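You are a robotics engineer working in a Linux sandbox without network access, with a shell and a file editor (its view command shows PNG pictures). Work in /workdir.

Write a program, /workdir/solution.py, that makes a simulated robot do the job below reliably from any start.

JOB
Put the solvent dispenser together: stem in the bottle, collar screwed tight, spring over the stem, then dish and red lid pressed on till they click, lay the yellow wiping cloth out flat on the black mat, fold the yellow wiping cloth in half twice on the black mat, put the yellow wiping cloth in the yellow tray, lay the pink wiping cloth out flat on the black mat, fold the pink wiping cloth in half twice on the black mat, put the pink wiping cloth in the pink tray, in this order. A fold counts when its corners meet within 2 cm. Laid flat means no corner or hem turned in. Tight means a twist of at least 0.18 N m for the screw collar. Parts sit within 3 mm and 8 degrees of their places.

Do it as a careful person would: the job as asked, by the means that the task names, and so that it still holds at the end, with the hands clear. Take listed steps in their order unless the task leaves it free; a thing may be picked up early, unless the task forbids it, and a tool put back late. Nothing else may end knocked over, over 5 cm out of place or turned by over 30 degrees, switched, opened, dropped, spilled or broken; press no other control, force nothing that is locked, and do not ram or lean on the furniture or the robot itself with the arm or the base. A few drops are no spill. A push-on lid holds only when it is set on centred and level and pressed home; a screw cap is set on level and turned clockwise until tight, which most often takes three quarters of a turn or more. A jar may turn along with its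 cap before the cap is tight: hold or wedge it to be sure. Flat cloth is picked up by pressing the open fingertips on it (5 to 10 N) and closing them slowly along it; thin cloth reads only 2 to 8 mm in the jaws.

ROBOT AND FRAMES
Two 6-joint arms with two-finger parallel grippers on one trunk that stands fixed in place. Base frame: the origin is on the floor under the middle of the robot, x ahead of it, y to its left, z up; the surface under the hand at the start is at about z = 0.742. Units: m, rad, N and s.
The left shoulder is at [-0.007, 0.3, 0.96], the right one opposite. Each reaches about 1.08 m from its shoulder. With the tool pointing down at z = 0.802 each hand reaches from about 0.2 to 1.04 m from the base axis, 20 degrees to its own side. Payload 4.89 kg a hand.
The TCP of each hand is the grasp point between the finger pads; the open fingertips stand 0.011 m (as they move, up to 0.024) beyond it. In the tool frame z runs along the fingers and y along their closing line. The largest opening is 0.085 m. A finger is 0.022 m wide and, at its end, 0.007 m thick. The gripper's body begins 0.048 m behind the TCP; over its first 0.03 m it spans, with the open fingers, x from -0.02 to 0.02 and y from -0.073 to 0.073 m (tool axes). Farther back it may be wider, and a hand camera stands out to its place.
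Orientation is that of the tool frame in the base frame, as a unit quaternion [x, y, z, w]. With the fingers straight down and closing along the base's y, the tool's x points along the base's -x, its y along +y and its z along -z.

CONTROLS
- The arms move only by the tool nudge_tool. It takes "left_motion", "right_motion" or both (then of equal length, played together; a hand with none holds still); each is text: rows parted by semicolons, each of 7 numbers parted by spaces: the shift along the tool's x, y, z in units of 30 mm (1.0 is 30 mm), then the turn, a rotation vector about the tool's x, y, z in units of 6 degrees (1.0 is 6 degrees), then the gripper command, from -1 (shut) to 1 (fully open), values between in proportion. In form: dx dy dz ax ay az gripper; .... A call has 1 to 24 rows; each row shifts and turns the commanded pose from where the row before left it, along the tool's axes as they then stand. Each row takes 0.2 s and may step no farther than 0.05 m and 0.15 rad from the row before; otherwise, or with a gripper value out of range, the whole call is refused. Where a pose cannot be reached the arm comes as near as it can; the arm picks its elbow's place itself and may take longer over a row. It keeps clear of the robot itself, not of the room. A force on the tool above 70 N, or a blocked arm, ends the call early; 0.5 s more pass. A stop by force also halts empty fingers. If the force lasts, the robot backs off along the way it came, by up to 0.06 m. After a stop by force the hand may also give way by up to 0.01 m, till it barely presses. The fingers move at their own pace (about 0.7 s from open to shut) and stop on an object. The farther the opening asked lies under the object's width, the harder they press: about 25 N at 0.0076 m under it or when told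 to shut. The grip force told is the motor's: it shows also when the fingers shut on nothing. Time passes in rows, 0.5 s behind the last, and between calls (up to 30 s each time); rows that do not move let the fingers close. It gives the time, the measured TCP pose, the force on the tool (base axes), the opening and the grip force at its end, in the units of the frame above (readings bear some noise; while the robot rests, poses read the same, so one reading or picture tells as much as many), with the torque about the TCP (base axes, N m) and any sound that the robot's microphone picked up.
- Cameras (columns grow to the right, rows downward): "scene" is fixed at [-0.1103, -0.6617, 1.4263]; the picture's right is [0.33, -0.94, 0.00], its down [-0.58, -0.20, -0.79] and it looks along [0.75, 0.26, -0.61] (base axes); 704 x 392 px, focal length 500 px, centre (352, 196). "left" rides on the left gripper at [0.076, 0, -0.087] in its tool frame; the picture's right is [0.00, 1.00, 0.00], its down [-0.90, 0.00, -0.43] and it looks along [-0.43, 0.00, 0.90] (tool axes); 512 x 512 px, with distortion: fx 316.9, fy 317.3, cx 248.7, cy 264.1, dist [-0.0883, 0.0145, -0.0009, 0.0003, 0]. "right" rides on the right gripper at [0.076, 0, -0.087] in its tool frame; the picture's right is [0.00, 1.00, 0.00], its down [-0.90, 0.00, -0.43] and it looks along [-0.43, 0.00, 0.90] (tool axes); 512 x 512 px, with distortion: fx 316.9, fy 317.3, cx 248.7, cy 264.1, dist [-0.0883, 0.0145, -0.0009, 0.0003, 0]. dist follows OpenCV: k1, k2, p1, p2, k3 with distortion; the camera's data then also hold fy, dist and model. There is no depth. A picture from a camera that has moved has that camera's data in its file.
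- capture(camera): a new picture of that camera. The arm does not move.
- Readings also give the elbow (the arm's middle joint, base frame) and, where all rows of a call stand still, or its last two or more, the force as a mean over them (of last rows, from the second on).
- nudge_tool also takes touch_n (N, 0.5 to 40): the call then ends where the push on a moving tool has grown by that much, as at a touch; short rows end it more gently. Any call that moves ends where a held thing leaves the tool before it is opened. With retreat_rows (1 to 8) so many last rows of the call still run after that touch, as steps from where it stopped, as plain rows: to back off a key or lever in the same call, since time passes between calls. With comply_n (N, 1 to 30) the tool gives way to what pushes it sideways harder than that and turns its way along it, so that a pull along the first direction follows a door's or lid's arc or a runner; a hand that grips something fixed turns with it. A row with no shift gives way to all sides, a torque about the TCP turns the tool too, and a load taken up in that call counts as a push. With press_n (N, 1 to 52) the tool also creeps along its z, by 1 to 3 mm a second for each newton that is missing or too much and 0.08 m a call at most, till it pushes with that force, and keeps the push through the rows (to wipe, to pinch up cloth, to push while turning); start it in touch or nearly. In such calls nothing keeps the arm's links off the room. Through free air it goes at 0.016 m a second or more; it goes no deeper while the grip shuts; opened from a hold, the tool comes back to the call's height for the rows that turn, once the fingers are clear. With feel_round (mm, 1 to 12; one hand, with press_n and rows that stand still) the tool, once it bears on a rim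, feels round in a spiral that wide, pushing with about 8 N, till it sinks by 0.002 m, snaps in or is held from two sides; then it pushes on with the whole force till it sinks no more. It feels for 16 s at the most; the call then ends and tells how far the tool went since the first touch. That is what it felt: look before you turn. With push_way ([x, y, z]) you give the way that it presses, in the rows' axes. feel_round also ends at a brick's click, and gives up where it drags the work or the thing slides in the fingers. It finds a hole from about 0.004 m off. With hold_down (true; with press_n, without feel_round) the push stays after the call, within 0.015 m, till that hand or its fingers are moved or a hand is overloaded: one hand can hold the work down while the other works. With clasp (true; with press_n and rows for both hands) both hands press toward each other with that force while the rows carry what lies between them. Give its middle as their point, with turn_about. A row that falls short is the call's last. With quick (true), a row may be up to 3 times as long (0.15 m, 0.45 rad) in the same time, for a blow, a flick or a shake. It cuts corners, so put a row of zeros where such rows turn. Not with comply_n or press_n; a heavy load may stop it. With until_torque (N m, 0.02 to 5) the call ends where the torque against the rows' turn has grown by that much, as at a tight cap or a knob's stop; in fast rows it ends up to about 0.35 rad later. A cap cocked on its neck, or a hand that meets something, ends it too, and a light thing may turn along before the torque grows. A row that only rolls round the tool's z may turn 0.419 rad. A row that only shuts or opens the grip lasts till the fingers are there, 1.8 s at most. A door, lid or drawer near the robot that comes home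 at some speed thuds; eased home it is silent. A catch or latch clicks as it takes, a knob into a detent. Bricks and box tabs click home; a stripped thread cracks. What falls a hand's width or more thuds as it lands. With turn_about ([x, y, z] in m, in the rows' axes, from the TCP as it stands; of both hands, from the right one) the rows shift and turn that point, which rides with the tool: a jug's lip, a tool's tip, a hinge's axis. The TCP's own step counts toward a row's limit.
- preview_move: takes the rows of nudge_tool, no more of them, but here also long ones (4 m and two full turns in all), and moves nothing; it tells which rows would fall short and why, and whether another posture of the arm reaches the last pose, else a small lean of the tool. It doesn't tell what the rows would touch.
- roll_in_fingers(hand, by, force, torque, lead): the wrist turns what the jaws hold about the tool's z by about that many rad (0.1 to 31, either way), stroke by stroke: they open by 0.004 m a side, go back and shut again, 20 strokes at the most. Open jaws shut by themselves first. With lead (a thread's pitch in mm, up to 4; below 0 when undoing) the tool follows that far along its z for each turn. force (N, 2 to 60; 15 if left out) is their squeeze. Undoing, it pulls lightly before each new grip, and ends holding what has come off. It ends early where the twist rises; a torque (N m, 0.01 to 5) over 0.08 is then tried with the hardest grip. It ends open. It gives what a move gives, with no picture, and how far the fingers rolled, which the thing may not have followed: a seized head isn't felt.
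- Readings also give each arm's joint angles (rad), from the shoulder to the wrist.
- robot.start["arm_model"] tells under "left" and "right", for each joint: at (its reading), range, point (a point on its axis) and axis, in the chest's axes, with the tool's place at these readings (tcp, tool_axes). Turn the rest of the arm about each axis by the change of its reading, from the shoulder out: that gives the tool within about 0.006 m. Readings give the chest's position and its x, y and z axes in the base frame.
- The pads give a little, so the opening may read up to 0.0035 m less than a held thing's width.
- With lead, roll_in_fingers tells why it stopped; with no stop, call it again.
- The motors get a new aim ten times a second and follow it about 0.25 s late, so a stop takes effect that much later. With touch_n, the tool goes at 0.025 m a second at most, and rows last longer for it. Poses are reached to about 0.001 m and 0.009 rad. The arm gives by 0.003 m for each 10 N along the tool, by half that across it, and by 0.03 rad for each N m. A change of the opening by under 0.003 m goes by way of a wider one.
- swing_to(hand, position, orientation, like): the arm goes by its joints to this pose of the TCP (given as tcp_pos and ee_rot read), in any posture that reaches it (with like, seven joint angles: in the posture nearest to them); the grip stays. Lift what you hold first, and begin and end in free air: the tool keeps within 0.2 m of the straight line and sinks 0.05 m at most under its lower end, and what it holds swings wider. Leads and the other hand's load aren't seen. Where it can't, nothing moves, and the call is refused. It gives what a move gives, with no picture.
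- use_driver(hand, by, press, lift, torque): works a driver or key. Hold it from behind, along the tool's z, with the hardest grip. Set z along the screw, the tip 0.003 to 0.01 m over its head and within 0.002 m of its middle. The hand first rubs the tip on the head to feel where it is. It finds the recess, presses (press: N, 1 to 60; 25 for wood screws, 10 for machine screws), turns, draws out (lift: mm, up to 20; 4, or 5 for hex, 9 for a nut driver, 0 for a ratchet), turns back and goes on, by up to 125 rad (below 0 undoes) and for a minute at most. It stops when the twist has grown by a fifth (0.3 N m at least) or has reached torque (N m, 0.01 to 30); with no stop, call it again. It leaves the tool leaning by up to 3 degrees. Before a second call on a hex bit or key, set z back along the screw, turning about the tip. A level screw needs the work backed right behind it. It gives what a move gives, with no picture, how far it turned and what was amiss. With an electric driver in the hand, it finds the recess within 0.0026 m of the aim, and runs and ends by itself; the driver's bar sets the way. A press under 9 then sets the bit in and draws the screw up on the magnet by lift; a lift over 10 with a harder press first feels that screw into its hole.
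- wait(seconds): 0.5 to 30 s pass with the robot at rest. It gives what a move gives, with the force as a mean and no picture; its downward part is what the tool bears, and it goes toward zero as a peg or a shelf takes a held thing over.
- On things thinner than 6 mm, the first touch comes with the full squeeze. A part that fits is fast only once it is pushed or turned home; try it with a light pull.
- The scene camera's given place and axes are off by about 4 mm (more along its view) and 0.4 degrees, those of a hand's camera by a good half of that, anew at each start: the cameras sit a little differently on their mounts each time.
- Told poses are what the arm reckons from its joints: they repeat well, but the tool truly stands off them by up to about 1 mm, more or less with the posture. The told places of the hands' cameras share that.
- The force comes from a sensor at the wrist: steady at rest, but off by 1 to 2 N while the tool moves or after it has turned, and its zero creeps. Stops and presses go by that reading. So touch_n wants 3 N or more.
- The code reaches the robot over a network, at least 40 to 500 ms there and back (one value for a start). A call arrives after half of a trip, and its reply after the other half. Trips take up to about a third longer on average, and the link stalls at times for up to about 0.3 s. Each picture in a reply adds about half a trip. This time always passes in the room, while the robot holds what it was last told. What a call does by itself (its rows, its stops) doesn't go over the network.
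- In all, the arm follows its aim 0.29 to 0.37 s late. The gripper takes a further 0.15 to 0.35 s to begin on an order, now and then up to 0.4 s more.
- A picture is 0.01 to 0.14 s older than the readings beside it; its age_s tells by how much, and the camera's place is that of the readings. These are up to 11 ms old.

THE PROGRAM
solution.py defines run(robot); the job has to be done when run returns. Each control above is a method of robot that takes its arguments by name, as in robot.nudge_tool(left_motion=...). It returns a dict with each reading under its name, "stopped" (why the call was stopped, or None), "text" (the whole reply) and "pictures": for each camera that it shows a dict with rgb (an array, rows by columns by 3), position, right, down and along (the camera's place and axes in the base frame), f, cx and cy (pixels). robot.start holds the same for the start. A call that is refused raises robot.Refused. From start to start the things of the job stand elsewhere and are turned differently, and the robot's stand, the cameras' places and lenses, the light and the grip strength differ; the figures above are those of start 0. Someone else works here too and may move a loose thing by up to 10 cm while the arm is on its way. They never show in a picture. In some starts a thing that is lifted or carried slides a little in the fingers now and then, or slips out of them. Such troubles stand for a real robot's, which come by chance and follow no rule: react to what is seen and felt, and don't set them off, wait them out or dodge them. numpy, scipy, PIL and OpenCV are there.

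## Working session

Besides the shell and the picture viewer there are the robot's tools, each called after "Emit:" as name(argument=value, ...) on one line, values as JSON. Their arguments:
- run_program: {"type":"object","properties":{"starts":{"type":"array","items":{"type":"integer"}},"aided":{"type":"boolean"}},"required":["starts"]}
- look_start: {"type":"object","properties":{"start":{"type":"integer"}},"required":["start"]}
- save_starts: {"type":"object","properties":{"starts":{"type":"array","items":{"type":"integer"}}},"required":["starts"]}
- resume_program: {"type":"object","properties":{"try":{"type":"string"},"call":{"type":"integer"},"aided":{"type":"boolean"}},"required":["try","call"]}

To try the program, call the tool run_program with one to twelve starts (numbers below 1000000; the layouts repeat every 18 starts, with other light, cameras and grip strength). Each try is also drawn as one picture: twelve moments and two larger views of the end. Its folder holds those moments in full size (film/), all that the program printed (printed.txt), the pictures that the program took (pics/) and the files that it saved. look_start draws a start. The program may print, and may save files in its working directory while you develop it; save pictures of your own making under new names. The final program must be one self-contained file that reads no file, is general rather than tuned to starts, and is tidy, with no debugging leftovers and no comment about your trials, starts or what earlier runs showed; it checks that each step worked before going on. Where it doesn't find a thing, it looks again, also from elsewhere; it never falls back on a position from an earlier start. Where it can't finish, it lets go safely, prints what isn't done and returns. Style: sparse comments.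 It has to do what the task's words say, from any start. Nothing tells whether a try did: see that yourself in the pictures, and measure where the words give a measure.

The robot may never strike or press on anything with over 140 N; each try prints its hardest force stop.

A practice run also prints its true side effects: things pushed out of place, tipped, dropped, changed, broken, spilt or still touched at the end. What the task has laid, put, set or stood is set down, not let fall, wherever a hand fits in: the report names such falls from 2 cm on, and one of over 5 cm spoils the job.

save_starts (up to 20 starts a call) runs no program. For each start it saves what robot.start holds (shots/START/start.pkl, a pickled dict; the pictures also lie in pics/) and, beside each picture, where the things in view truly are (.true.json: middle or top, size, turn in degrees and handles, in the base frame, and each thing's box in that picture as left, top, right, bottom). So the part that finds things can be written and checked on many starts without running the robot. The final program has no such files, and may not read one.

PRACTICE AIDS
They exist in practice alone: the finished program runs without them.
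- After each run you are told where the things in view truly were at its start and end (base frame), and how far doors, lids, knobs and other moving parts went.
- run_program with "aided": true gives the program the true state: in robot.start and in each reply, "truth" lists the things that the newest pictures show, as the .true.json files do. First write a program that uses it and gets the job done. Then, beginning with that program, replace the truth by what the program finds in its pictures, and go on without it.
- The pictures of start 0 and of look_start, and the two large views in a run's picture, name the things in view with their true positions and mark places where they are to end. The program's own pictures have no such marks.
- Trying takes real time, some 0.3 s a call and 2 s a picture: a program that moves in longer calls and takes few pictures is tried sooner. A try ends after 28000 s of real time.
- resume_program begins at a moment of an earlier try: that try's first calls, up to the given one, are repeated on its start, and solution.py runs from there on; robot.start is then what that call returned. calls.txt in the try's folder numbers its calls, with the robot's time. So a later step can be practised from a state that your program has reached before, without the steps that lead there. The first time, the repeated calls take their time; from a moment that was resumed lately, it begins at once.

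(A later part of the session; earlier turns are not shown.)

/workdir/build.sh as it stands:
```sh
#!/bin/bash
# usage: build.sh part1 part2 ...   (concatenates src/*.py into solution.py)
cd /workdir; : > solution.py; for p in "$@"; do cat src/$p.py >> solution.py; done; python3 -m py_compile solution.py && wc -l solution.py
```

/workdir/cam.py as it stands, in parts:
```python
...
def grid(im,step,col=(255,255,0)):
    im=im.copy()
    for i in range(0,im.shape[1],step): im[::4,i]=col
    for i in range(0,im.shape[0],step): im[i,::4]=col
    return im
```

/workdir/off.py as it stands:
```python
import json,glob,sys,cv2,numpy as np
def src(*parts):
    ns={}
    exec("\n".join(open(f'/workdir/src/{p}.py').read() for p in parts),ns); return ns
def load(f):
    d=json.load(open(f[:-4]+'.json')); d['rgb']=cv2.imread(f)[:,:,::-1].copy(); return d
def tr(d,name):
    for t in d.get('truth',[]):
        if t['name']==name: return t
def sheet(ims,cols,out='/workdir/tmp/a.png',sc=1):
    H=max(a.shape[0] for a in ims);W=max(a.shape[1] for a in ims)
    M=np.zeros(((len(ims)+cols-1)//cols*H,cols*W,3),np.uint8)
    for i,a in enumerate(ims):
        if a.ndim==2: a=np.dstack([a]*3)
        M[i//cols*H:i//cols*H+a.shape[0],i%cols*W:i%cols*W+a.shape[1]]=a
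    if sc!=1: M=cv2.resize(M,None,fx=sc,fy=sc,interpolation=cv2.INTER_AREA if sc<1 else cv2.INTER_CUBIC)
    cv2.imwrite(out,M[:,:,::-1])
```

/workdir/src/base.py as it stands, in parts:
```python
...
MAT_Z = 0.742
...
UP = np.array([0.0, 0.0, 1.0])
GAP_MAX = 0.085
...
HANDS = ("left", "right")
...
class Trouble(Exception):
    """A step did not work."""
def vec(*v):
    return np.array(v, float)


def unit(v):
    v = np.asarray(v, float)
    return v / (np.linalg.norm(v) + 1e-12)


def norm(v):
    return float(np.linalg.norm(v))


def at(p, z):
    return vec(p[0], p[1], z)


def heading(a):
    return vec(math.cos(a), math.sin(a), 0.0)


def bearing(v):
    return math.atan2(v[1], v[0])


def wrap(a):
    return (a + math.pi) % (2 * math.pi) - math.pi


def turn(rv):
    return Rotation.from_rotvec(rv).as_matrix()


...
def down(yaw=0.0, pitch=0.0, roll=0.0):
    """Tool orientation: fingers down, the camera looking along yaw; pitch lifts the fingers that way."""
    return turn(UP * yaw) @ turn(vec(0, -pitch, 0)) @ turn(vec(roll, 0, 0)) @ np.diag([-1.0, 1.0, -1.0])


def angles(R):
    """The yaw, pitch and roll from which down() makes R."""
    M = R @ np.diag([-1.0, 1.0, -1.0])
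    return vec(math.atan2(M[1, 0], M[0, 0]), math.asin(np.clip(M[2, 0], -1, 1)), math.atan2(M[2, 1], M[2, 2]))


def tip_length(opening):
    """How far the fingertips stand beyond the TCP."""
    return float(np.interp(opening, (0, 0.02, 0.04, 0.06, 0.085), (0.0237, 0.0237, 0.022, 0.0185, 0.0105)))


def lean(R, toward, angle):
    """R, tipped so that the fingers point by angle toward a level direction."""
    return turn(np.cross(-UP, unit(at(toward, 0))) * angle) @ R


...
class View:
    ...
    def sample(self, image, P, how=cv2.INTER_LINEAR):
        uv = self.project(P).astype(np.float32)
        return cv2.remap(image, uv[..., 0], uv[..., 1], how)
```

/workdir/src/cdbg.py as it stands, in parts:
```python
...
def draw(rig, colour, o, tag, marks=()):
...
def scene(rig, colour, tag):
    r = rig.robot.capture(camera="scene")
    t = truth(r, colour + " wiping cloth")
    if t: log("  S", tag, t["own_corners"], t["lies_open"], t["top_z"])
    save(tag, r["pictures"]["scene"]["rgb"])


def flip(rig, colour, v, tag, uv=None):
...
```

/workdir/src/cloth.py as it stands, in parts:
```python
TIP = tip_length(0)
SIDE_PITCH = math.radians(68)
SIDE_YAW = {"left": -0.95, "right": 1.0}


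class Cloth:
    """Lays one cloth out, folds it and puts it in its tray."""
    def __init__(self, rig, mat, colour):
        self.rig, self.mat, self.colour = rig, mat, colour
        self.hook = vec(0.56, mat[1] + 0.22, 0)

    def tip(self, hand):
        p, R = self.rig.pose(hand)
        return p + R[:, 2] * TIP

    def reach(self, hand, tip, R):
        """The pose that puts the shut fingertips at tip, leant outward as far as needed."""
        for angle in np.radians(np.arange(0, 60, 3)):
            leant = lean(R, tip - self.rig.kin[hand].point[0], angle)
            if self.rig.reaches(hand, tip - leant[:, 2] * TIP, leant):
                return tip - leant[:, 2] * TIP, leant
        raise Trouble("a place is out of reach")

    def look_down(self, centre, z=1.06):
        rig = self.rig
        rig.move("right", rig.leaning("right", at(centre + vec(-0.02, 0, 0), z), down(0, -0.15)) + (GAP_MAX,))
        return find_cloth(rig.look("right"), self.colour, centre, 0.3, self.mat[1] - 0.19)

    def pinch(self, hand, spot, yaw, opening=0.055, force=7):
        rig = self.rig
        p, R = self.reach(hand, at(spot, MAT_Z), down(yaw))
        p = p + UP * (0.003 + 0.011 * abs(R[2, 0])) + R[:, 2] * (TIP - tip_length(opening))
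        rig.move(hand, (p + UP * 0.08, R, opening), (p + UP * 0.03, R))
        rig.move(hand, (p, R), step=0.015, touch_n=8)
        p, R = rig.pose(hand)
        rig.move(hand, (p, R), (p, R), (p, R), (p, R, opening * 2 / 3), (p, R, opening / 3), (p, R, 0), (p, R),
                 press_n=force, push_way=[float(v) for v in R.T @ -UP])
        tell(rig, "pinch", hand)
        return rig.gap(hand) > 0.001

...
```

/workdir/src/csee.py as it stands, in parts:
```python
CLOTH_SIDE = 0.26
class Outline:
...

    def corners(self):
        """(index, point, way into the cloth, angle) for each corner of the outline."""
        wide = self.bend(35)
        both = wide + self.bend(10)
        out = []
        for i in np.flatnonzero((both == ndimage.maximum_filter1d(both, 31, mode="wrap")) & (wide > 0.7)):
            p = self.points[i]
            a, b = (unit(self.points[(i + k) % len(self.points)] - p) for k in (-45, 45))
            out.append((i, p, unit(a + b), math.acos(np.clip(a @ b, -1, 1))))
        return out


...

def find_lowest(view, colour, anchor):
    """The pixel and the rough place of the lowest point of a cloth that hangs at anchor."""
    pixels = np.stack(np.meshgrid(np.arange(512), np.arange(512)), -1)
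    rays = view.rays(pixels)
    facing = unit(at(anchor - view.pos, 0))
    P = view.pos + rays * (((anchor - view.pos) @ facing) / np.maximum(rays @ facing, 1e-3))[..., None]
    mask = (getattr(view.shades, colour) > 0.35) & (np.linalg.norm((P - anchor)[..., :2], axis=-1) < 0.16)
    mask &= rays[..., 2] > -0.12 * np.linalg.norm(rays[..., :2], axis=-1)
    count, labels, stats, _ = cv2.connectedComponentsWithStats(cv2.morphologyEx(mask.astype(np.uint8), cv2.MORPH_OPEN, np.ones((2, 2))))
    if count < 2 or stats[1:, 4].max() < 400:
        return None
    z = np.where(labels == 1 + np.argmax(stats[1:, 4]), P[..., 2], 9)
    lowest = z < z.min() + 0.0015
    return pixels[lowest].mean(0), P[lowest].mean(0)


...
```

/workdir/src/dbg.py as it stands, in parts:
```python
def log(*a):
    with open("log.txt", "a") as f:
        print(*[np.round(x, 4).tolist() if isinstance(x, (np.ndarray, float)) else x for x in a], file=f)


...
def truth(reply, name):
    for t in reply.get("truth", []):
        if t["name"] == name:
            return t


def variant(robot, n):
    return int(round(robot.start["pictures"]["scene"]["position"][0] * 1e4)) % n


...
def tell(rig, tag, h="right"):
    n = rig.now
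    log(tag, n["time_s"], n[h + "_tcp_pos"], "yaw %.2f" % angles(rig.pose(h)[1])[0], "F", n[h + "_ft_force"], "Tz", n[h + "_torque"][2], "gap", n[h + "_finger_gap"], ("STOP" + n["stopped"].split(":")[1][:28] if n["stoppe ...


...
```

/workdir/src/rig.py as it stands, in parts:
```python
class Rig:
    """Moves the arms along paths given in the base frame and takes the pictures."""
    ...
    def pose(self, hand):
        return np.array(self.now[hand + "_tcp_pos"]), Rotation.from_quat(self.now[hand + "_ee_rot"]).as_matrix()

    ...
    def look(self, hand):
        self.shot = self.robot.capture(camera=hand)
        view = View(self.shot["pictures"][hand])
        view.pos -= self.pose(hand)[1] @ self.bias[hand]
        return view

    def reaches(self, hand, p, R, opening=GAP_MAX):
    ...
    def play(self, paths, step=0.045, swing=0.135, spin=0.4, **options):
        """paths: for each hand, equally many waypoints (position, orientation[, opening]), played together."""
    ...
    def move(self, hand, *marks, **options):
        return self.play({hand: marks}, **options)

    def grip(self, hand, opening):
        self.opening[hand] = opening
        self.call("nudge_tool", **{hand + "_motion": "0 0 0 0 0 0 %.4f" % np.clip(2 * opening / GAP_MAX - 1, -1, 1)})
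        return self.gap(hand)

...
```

View /workdir/tmp/a.png

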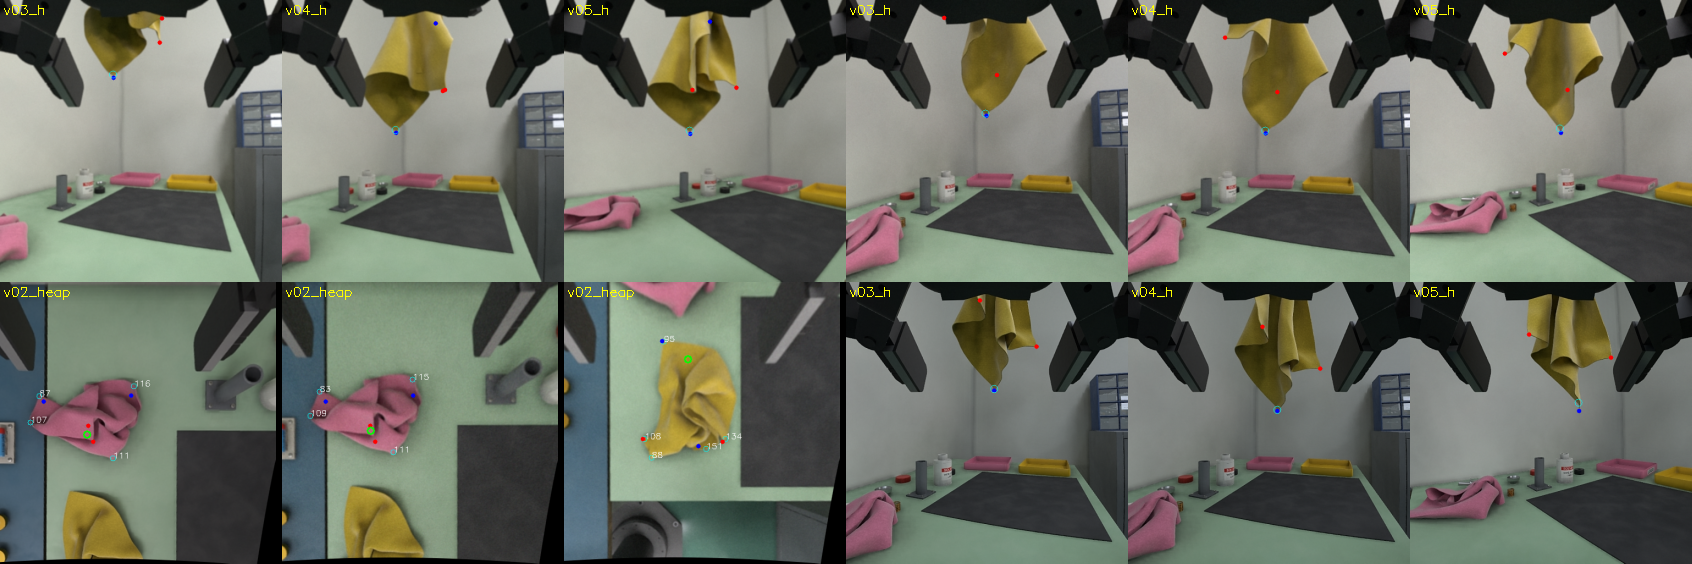

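```bash
cd /workdir
python3 - <<'E'
s=open('/workdir/src/csee.py').read()
i=s.index("def find_lowest")
s=s[:i]+'''def hanging_mask(view, colour, anchor):
    """The pixels of a cloth that hangs at anchor, and about how high its lowest point is."""
    rays = view.rays(np.stack(np.meshgrid(np.arange(512), np.arange(512)), -1))
    facing = unit(at(anchor - view.pos, 0))
    P = view.pos + rays * (((anchor - view.pos) @ facing) / np.maximum(rays @ facing, 1e-3))[..., None]
    mask = (getattr(view.shades, colour) > 0.35) & (np.linalg.norm((P - anchor)[..., :2], axis=-1) < 0.2)
    mask &= rays[..., 2] > -0.08 * np.linalg.norm(rays[..., :2], axis=-1)
    mask = cv2.morphologyEx(mask.astype(np.uint8), cv2.MORPH_OPEN, np.ones((2, 2)))
    count, labels, stats, _ = cv2.connectedComponentsWithStats(mask)
    if count < 2 or stats[1:, 4].max() < 400:
        return None, None
    mask = labels == 1 + np.argmax(stats[1:, 4])
    return mask, float(P[mask][:, 2].min())


class Hull:
    """The room that a hanging cloth can fill, from its outlines at several turns round an upright axis."""

    def __init__(self, axis, sights, low):
        g = np.arange(-0.15, 0.15, 0.003)
        self.heights = low + np.arange(-0.04, 0.11, 0.003)
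        self.grid = np.stack(np.meshgrid(g, g, [0.0]), -1).reshape(-1, 3)
        self.outside = 0
        for view, mask, yaw in sights:
            away = cv2.distanceTransform((~mask & (view.free > 0.5)).astype(np.uint8), cv2.DIST_L2, 3)
            P = at(axis, 0) + self.grid @ turn(UP * yaw).T + self.heights[:, None, None] * UP
            metres = np.linalg.norm(P - view.pos, axis=-1) / view.K[0, 0]
            self.outside = np.maximum(self.outside, view.sample(away + 1, P) * metres + 99 * (view.sample(away * 0 + 1, P) < 1))
        filled = (self.outside < 0.004).sum(1) > 0
        self.low = self.heights[np.argmax(filled)] + 0.002 if filled.any() else None

    def ends(self, z):
        """The two points farthest apart in the level cut at z, from the axis and at yaw 0."""
        pts = self.grid[self.outside[np.argmin(np.abs(self.heights - z))] < 0.004]
        if len(pts) < 2:
            return None
        middle = pts.mean(0)
        way = np.linalg.svd(pts - middle, full_matrices=False)[2][0]
        along = (pts - middle) @ way
        return pts[along < along.min() + 0.004].mean(0), pts[along > along.max() - 0.004].mean(0)
'''
s=s.replace('''    def corners(self):''','''    def box(self):
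        """The four corners of the smallest rectangle round the outline: near left, near right, far right, far left."""
        pts = np.array([at(p, MAT_Z) for p in cv2.boxPoints(cv2.minAreaRect(self.points[:, :2].astype(np.float32)))])
        return pts[np.argsort([(bearing(p - pts.mean(0)) - math.pi / 2) % (2 * math.pi) for p in pts])]

    def corners(self):''')
open('/workdir/src/csee.py','w').write(s)

s=open('/workdir/src/cloth.py').read()
i=s.index("    def pinch(")
s=s[:i]+'''    def pinch(self, spots, opening=0.05, force=7):
        """Pinches the cloth up at each hand's (spot, yaw); true if all hold it."""
        rig = self.rig
        low = {}
        for hand, (spot, yaw) in spots.items():
            p, R = self.reach(hand, at(spot, MAT_Z), down(yaw), True)
            low[hand] = p + UP * (0.002 + 0.011 * abs(R[2, 0])) + R[:, 2] * (TIP - tip_length(opening)), R
        rig.play({h: [(p + UP * 0.09, R, opening), (p + UP * 0.03, R)] for h, (p, R) in low.items()})
        rig.play({h: [pose] for h, pose in low.items()}, step=0.015, touch_n=8)
        for hand in spots:
            p, R = rig.pose(hand)
            rig.move(hand, *[(p, R, opening * k) for k in (1, 1, 0.5, 0)], press_n=force, push_way=[float(v) for v in R.T @ -UP])
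            tell(rig, "pinch", hand)
        rig.play({h: [(rig.pose(h)[0] + UP * 0.012, rig.pose(h)[1])] for h in spots})
        for hand in spots: tell(rig, "pinched", hand)
        return all(rig.gap(hand) > 0.001 for hand in spots)

    def station(self, hand, away=0.21, z=0.95):
        return at(HOOK - heading(SIDE_YAW[hand]) * away, z), down(SIDE_YAW[hand], SIDE_PITCH), GAP_MAX

    def scan(self, taker, holder):
        """Turns the hanging cloth before the taker's camera."""
        rig = self.rig
        z = rig.pose(holder)[0][2]
        for _ in range(4):
            rig.play({holder: [(at(HOOK, z), down(-1.2))], taker: [self.station(taker)]})
            view = rig.look(taker)
            mask, low = hanging_mask(view, self.colour, HOOK)
            if mask is not None and abs(low - 0.935) < 0.025:
                break
            z = max(1.08, z - 0.1 if mask is None else z + 0.935 - low)
        else:
            raise Trouble("the hanging cloth is not seen")
        sights = [(view, mask, -1.2)]
        flip(rig, self.colour, view, "h")
        for yaw in (-0.4, 0.4, 1.2):
            rig.move(holder, *[(at(HOOK, z), down(yaw))] * 2)
            view = rig.look(taker)
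            flip(rig, self.colour, view, "h")
            sights.append((view, hanging_mask(view, self.colour, HOOK)[0], yaw))
        hull = Hull(HOOK, [s for s in sights if s[1] is not None], low)
        if hull.low is None:
            raise Trouble("the hanging cloth is not seen")
        return hull

    def take(self, taker, holder, hull, up):
        """Grips the hanging cloth at its hem, that far over its lowest corner."""
        rig = self.rig
        way = heading(SIDE_YAW[taker])
        ends = hull.ends(hull.low + max(up, 0.03))
        if ends is None:
            return False
        near, far = min((ends, ends[::-1]), key=lambda e: abs(wrap(bearing(way) - bearing(e[1] - e[0]) - SIDE_YAW[holder])))
        yaw = float(np.clip(wrap(bearing(way) - bearing(far - near)), -2.8, 2.8))
        aim = near + unit(far - near) * 0.024 if up > 0.03 else np.mean(hull.ends(hull.low + 0.018) or ends, 0) + unit(far - near) * 0.014
        R = down(SIDE_YAW[taker], SIDE_PITCH)
        goal = at(HOOK + turn(UP * yaw) @ aim, hull.low + up - 0.004) - R[:, 2] * TIP
        log("take", taker, "low", hull.low, "len", self.tip(holder)[2] - hull.low, "w", norm(far - near), "yaw", yaw, "goal", goal)
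        rig.play({holder: [(rig.pose(holder)[0], down(yaw))] * 2, taker: [(goal - way * 0.12, R, GAP_MAX if up < 0.03 else 0.06)] * 2})
        flip(rig, self.colour, rig.look(taker), "pre")
        rig.move(taker, (goal, R), step=0.03)
        gap = rig.grip(taker, 0); tell(rig, "took", taker)
        if gap < 0.0008:
            rig.move(taker, (goal - way * 0.12, R, GAP_MAX))
        return gap >= 0.0008

    def both(self, *marks, **options):
        """marks: (left tip, left orientation, right tip, right orientation)."""
        return self.rig.play({"left": [self.reach("left", m[0], m[1]) for m in marks],
                              "right": [self.reach("right", m[2], m[3]) for m in marks]}, **options)

    def level(self, middle, Rl, Rr, slack=0.015):
        """Brings both hands, which hold the cloth, side by side."""
        left, right = self.tip("left"), self.tip("right")
        span = norm(left - right) - slack
        marks = []
        for t in (0.3, 0.65, 1):
            centre = (left + right) / 2 * (1 - t) + middle * t
            side = unit(unit(left - right) * (1 - t) + vec(0, t, 0)) * span / 2
            a, b = (down(*(angles(self.rig.pose(h)[1]) * (1 - t) + angles(R) * t)) for h, R in zip(HANDS, (Rl, Rr)))
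            marks.append((centre + side, a, centre - side, b))
        self.both(*marks)

    def hand_over(self, taker, holder):
        rig = self.rig
        self.level(at(HOOK, 1.15), down(-1.1, 0.6), down(1.1, 0.6))
        rig.grip(holder, GAP_MAX)
        p, R = rig.pose(holder)
        rig.move(holder, (p - R[:, 2] * 0.06, R))
        rig.play({holder: [self.station(holder, 0.25, 1.0)], taker: [(at(HOOK, 1.28), down(-1.2))]})

    def stretch(self, most):
        """Draws the hands apart till the cloth is taut; returns their distance."""
        rig = self.rig
        way = self.tip("left") - self.tip("right")
        shift = unit(way) * max(most - norm(way), 0.002) / 2
        (pl, Rl), (pr, Rr) = rig.pose("left"), rig.pose("right")
        rig.play({"left": [(pl + shift, Rl)], "right": [(pr - shift, Rr)]}, step=0.003, touch_n=3)
        tell(rig, "stretch", "left"); tell(rig, "stretch", "right")
        return norm(self.tip("left") - self.tip("right")) - 0.006

    def spread(self, ends, way, depth):
        """Lays down what hangs that deep from the hands, drawing them along way to their (tip, orientation) in ends."""
        run = depth + 0.03
        path = ((run, depth + 0.035), (run - 0.02, depth), (run * 0.5, depth * 0.42), (0.035, 0.03), (0, 0.008))
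        self.rig.play({h: [self.reach(h, at(tip - way * back, MAT_Z + up), R) for back, up in path] for h, (tip, R) in ends.items()}, step=0.035)
        for h in ends: tell(self.rig, "laid", h)

    def let_go(self, hands, shift, opening=0.04):
        rig = self.rig
        poses = {h: rig.pose(h) for h in hands}
        rig.play({h: [(p + shift * k, R, opening * min(1, 2 * k)) for k in (0.25, 0.5, 0.75, 1, 1)] + [(p + shift + UP * 0.04, R), (p + shift + UP * 0.12, R)]
                  for h, (p, R) in poses.items()})

    def park(self):
        self.rig.move("left", (vec(0.42, 0.12, 1.0), down(-1.1, 0.3), GAP_MAX))
'''
s=s.replace('''    def reach(self, hand, tip, R):
        """The pose that puts the shut fingertips at tip, leant outward as far as needed."""
        for angle in np.radians(np.arange(0, 60, 3)):
            leant = lean(R, tip - self.rig.kin[hand].point[0], angle)
''','''    def reach(self, hand, tip, R, square=False):
        """The pose that puts the shut fingertips at tip, leant outward as far as needed; square keeps both level."""
        out = tip - self.rig.kin[hand].point[0]
        for angle in np.radians(np.arange(0, 60, 3)):
            leant = lean(R, R[:, 0] * (R[:, 0] @ out) if square else out, angle)
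''')
s=s.replace('''        self.hook = vec(0.56, mat[1] + 0.22, 0)
''','').replace('''SIDE_YAW = {"left": -0.95, "right": 1.0}
''','''SIDE_YAW = {"left": -0.95, "right": 1.2}
HOOK = vec(0.58, -0.1, 0)
AHEAD = vec(1, 0, 0)
''')
open('/workdir/src/cloth.py','w').write(s)
E
cat > src/x7.py <<'E'


def flatten(c, rig, mat, colour):
    o = c.look_down(mat + (vec(-0.05, 0.3, 0) if colour == "yellow" else vec(0.19, 0.3, 0)), 1.02)
    i, p, into, ang = min(o.corners(), key=lambda k: k[3])
    spot = p + into * 0.038
    yaw = (bearing(into) + math.pi / 2) % math.pi - math.pi / 2
    draw(rig, colour, o, "heap", [spot])
    c.pinch({"right": (spot, yaw)})
    rig.move("right", c.reach("right", at(spot, 0.9), down(yaw)), c.reach("right", at((spot + HOOK) / 2, 1.15), down(yaw / 2 - 0.6)), (at(HOOK, 1.27), down(-1.2)))
    for _ in range(3):
        if c.take("left", "right", c.scan("left", "right"), 0.022):
            break
    c.hand_over("left", "right")
    for _ in range(3):
        if c.take("right", "left", c.scan("right", "left"), 0.065):
            break
    Rl, Rr = down(-1.1, 0.55), down(1.1, 0.55)
    c.level(at(mat + vec(0.05, 0.12, 0), 1.06), Rl, Rr)
    span = c.stretch(0.35); log("span", span)
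    end, side = mat + vec(-0.14, 0.08, 0), vec(0, span / 2, 0)
    c.spread({"left": (end + side, Rl), "right": (end - side, Rr)}, -AHEAD, 0.2)
    c.let_go(["right"], np.zeros(3), 0.05)
    o = c.look_down(mat + vec(0, -0.02, 0), 1.03)
    A = c.tip("left")
    cands = [(abs(norm((p - A)[:2]) - 0.245) / 0.02 + abs(ang - 1.57) / 0.3 - 2 * unit(at(p - A, 0))[0], p, into) for i, p, into, ang in o.corners()]
    score, D, into = min(cands, key=lambda k: k[0])
    spot = D + into * 0.036
    draw(rig, colour, o, "lay1", [spot, A])
    yaw = (bearing(into) + math.pi / 2) % math.pi - math.pi / 2
    if not c.pinch({"right": (spot, yaw)}):
        raise Trouble("no D")
    yaw2 = yaw + wrap(math.pi / 2 - bearing(A - spot))
    Rl, Rr = down(-1.4, 0.45), down(yaw2)
    rig.play({h: [(rig.pose(h)[0] + UP * 0.08, rig.pose(h)[1])] for h in HANDS})
    c.level(at(mat + vec(-0.1, 0.06, 0), 1.05), Rl, Rr, 0.01)
    span = c.stretch(0.26); log("span", span)
    end, side = mat + vec(0.1, 0.04, 0), vec(0, span / 2, 0)
    c.spread({"left": (end + side, Rl), "right": (end - side, Rr)}, AHEAD, 0.225)
    c.let_go(HANDS, AHEAD * 0.015)
    c.park()
    o = c.look_down(mat)
    draw(rig, colour, o, "lay2")
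    return o


def relay(c, rig, mat, colour, o):
    nl, nr, fr, fl = o.box()
    across, ahead = unit(nl - nr), unit(fl - nl)
    spots = {"left": (nl - across * 0.024 + ahead * 0.035, bearing(-across)), "right": (nr + across * 0.024 + ahead * 0.035, bearing(across))}
    if not c.pinch(spots, 0.045):
        raise Trouble("no edge")
    span = norm(c.tip("left") - c.tip("right"))
    Rl, Rr = down(-math.pi / 2), down(math.pi / 2)
    c.level(at(mat + vec(0.02, 0.03, 0), 1.03), Rl, Rr, 0.0)
    end, side = mat + vec(-0.095, 0.02, 0), vec(0, span / 2, 0)
    c.spread({"left": (end + side, Rl), "right": (end - side, Rr)}, -AHEAD, 0.21)
    c.let_go(HANDS, -AHEAD * 0.025)
    c.park()
    o = c.look_down(mat)
    draw(rig, colour, o, "lay3")
    return o


def fold1(c, rig, mat, colour, o):
    nl, nr, fr, fl = o.box()
    left, right = (nl + fl) / 2, (nr + fr) / 2
    across = unit(left - right)
    if not c.pinch({"left": (left - across * 0.025, bearing(-across)), "right": (right + across * 0.025, bearing(across))}, 0.045):
        raise Trouble("no crease")
    span = norm(c.tip("left") - c.tip("right"))
    Rl, Rr = down(-math.pi / 2), down(math.pi / 2)
    c.level(at((left + right) / 2, MAT_Z + 0.15), Rl, Rr, 0.0)
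    scene(rig, colour, "hang")
    end, side = mat + vec(-0.07, 0.02, 0), vec(0, span / 2, 0)
    c.spread({"left": (end + side, Rl), "right": (end - side, Rr)}, -AHEAD, 0.11)
    c.let_go(HANDS, -AHEAD * 0.03, 0.03)
    c.park()
    o = c.look_down(mat, 1.0)
    draw(rig, colour, o, "fold1")
    return o


def fold2(c, rig, mat, colour, o):
    nl, nr, fr, fl = o.box()
    centre = (nl + nr + fr + fl) / 4
    across = unit(nl + fl - nr - fr)
    if not c.pinch({"right": (centre, bearing(across) - math.pi / 2)}, 0.05):
        raise Trouble("no crease")
    rig.move("right", (at(centre, MAT_Z + 0.17), down()))
    scene(rig, colour, "hang")
    c.spread({"right": (at(centre, 0) + vec(0, -0.07, 0), down())}, vec(0, -1, 0), 0.11)
    c.let_go(["right"], vec(0, -0.03, 0), 0.03)
    o = c.look_down(mat, 0.97)
    draw(rig, colour, o, "fold2")
    return o


def run(robot):
    rig = Rig(robot)
    var = variant(robot, 4)
    colour = ("yellow", "pink")[var % 2]
    log("var", var, colour)
    mat = np.array(truth(robot.start, "black mat")["top"])
    rig.wall = mat[0] + 0.445
    c = Cloth(rig, mat, colour)
    try:
        c.park()
        o = flatten(c, rig, mat, colour)
        if o.area < 0.6 * CLOTH_SIDE ** 2: return
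        o = relay(c, rig, mat, colour, o)
        if o.area < 0.85 * CLOTH_SIDE ** 2: return
        o = fold1(c, rig, mat, colour, o)
        o = fold2(c, rig, mat, colour, o)
    except Trouble as t:
        log("TROUBLE", t)
E
./build.sh base see csee rig dbg cdbg cloth x7; cat > t4.py <<'E'
import pickle
from off import *
ns=src('base','see','csee','rig','dbg','cdbg','cloth'); globals().update(ns)
class R: start=pickle.load(open('shots/13/start.pkl','rb'))
rig=Rig(R)
for h in HANDS:
    print(h,[rig.reaches(h,at(HOOK,z),down(y)) for z in (1.08,1.3,1.36) for y in (-2.8,-1.2,1.2,2.8)])
c=Cloth(rig,vec(.55,-.485,.742),'yellow')
for h in HANDS: print(rig.reaches(h,*c.station(h)[:2]))
for mat in (vec(.55,-.485,.742),vec(.65,-.435,.742),vec(.65,-.485,.742)):
    for d,y in (((0,.125),-1.57),((-.1,.125),-1.57),((.1,.14),-1.0),((.1,.14),-1.57)):
        try: print(mat,d,np.round(angles(c.reach('left',mat+vec(*d,0),down(y),True)[1]),2))
        except Trouble: print(mat,d,'no')
E
python3 t4.py
```

```text
1027 solution.py
left [np.True_, np.True_, np.True_, False, False, False, False, False, False, False, False, False]
right [False, np.True_, np.True_, np.True_, False, np.True_, np.True_, np.True_, False, np.False_, np.False_, np.False_]
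True
True
[ 0.55  -0.485  0.742] (0, 0.125) [-1.57  0.05 -0.  ]
[ 0.55  -0.485  0.742] (-0.1, 0.125) [-1.57  0.    0.  ]
[ 0.55  -0.485  0.742] (0.1, 0.14) [-1.    0.21 -0.  ]
[ 0.55  -0.485  0.742] (0.1, 0.14) [-1.57  0.26  0.  ]
[ 0.65  -0.435  0.742] (0, 0.125) [-1.57  0.1  -0.  ]
[ 0.65  -0.435  0.742] (-0.1, 0.125) [-1.57  0.    0.  ]
[ 0.65  -0.435  0.742] (0.1, 0.14) [-1.    0.31 -0.  ]
[ 0.65  -0.435  0.742] (0.1, 0.14) [-1.57  0.47  0.  ]
[ 0.65  -0.485  0.742] (0, 0.125) [-1.57  0.31  0.  ]
[ 0.65  -0.485  0.742] (-0.1, 0.125) [-1.57  0.05 -0.  ]
[ 0.65  -0.485  0.742] (0.1, 0.14) [-1.    0.52 -0.  ]
[ 0.65  -0.485  0.742] (0.1, 0.14) [-1.57  0.73 -0.  ]
```

```bash
cd /workdir; ls; ls src runs; cat build.sh
```

```text
__pycache__
build.sh
cam.py
lay.py
mont.py
off.py
pics
r.sh
runs
shots
solution.py
src
start0
t2.py
t3.py
t4.py
t_see.py
tmp
runs:
002_start0
003_start0
004_start0
005_start0
005_start13
005_start18
005_start31
006_start0
006_start13
006_start18
006_start31
006_start36
006_start49
006_start54
006_start72
007_start0
007_start13
007_start18
007_start31
008_start1
008_start10
008_start11
008_start13
008_start15
008_start2
008_start3
008_start4
008_start5
008_start7
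008_start8
008_start9
009_start1
009_start15
009_start4
009_start8
010_start1
011_start8
012_start21
012_start22
012_start23
012_start28
012_start30
012_start33
013_start22
014_start38
014_start39
014_start41
014_start42
014_start43
014_start45
014_start46
014_start47
014_start48
014_start50
014_start52
014_start53
015_start103
015_start108
015_start121
015_start126
015_start144
015_start67
015_start85
015_start90

src:
base.py
c0.py
cdbg.py
cloth.py
csee.py
dbg.py
disp.py
rig.py
see.py
x1.py
x2.py
x3.py
x4.py
x5.py
x6.py
x7.py
#!/bin/bash
# usage: build.sh part1 part2 ...   (concatenates src/*.py into solution.py)
cd /workdir; : > solution.py; for p in "$@"; do cat src/$p.py >> solution.py; done; python3 -m py_compile solution.py && wc -l solution.py
```

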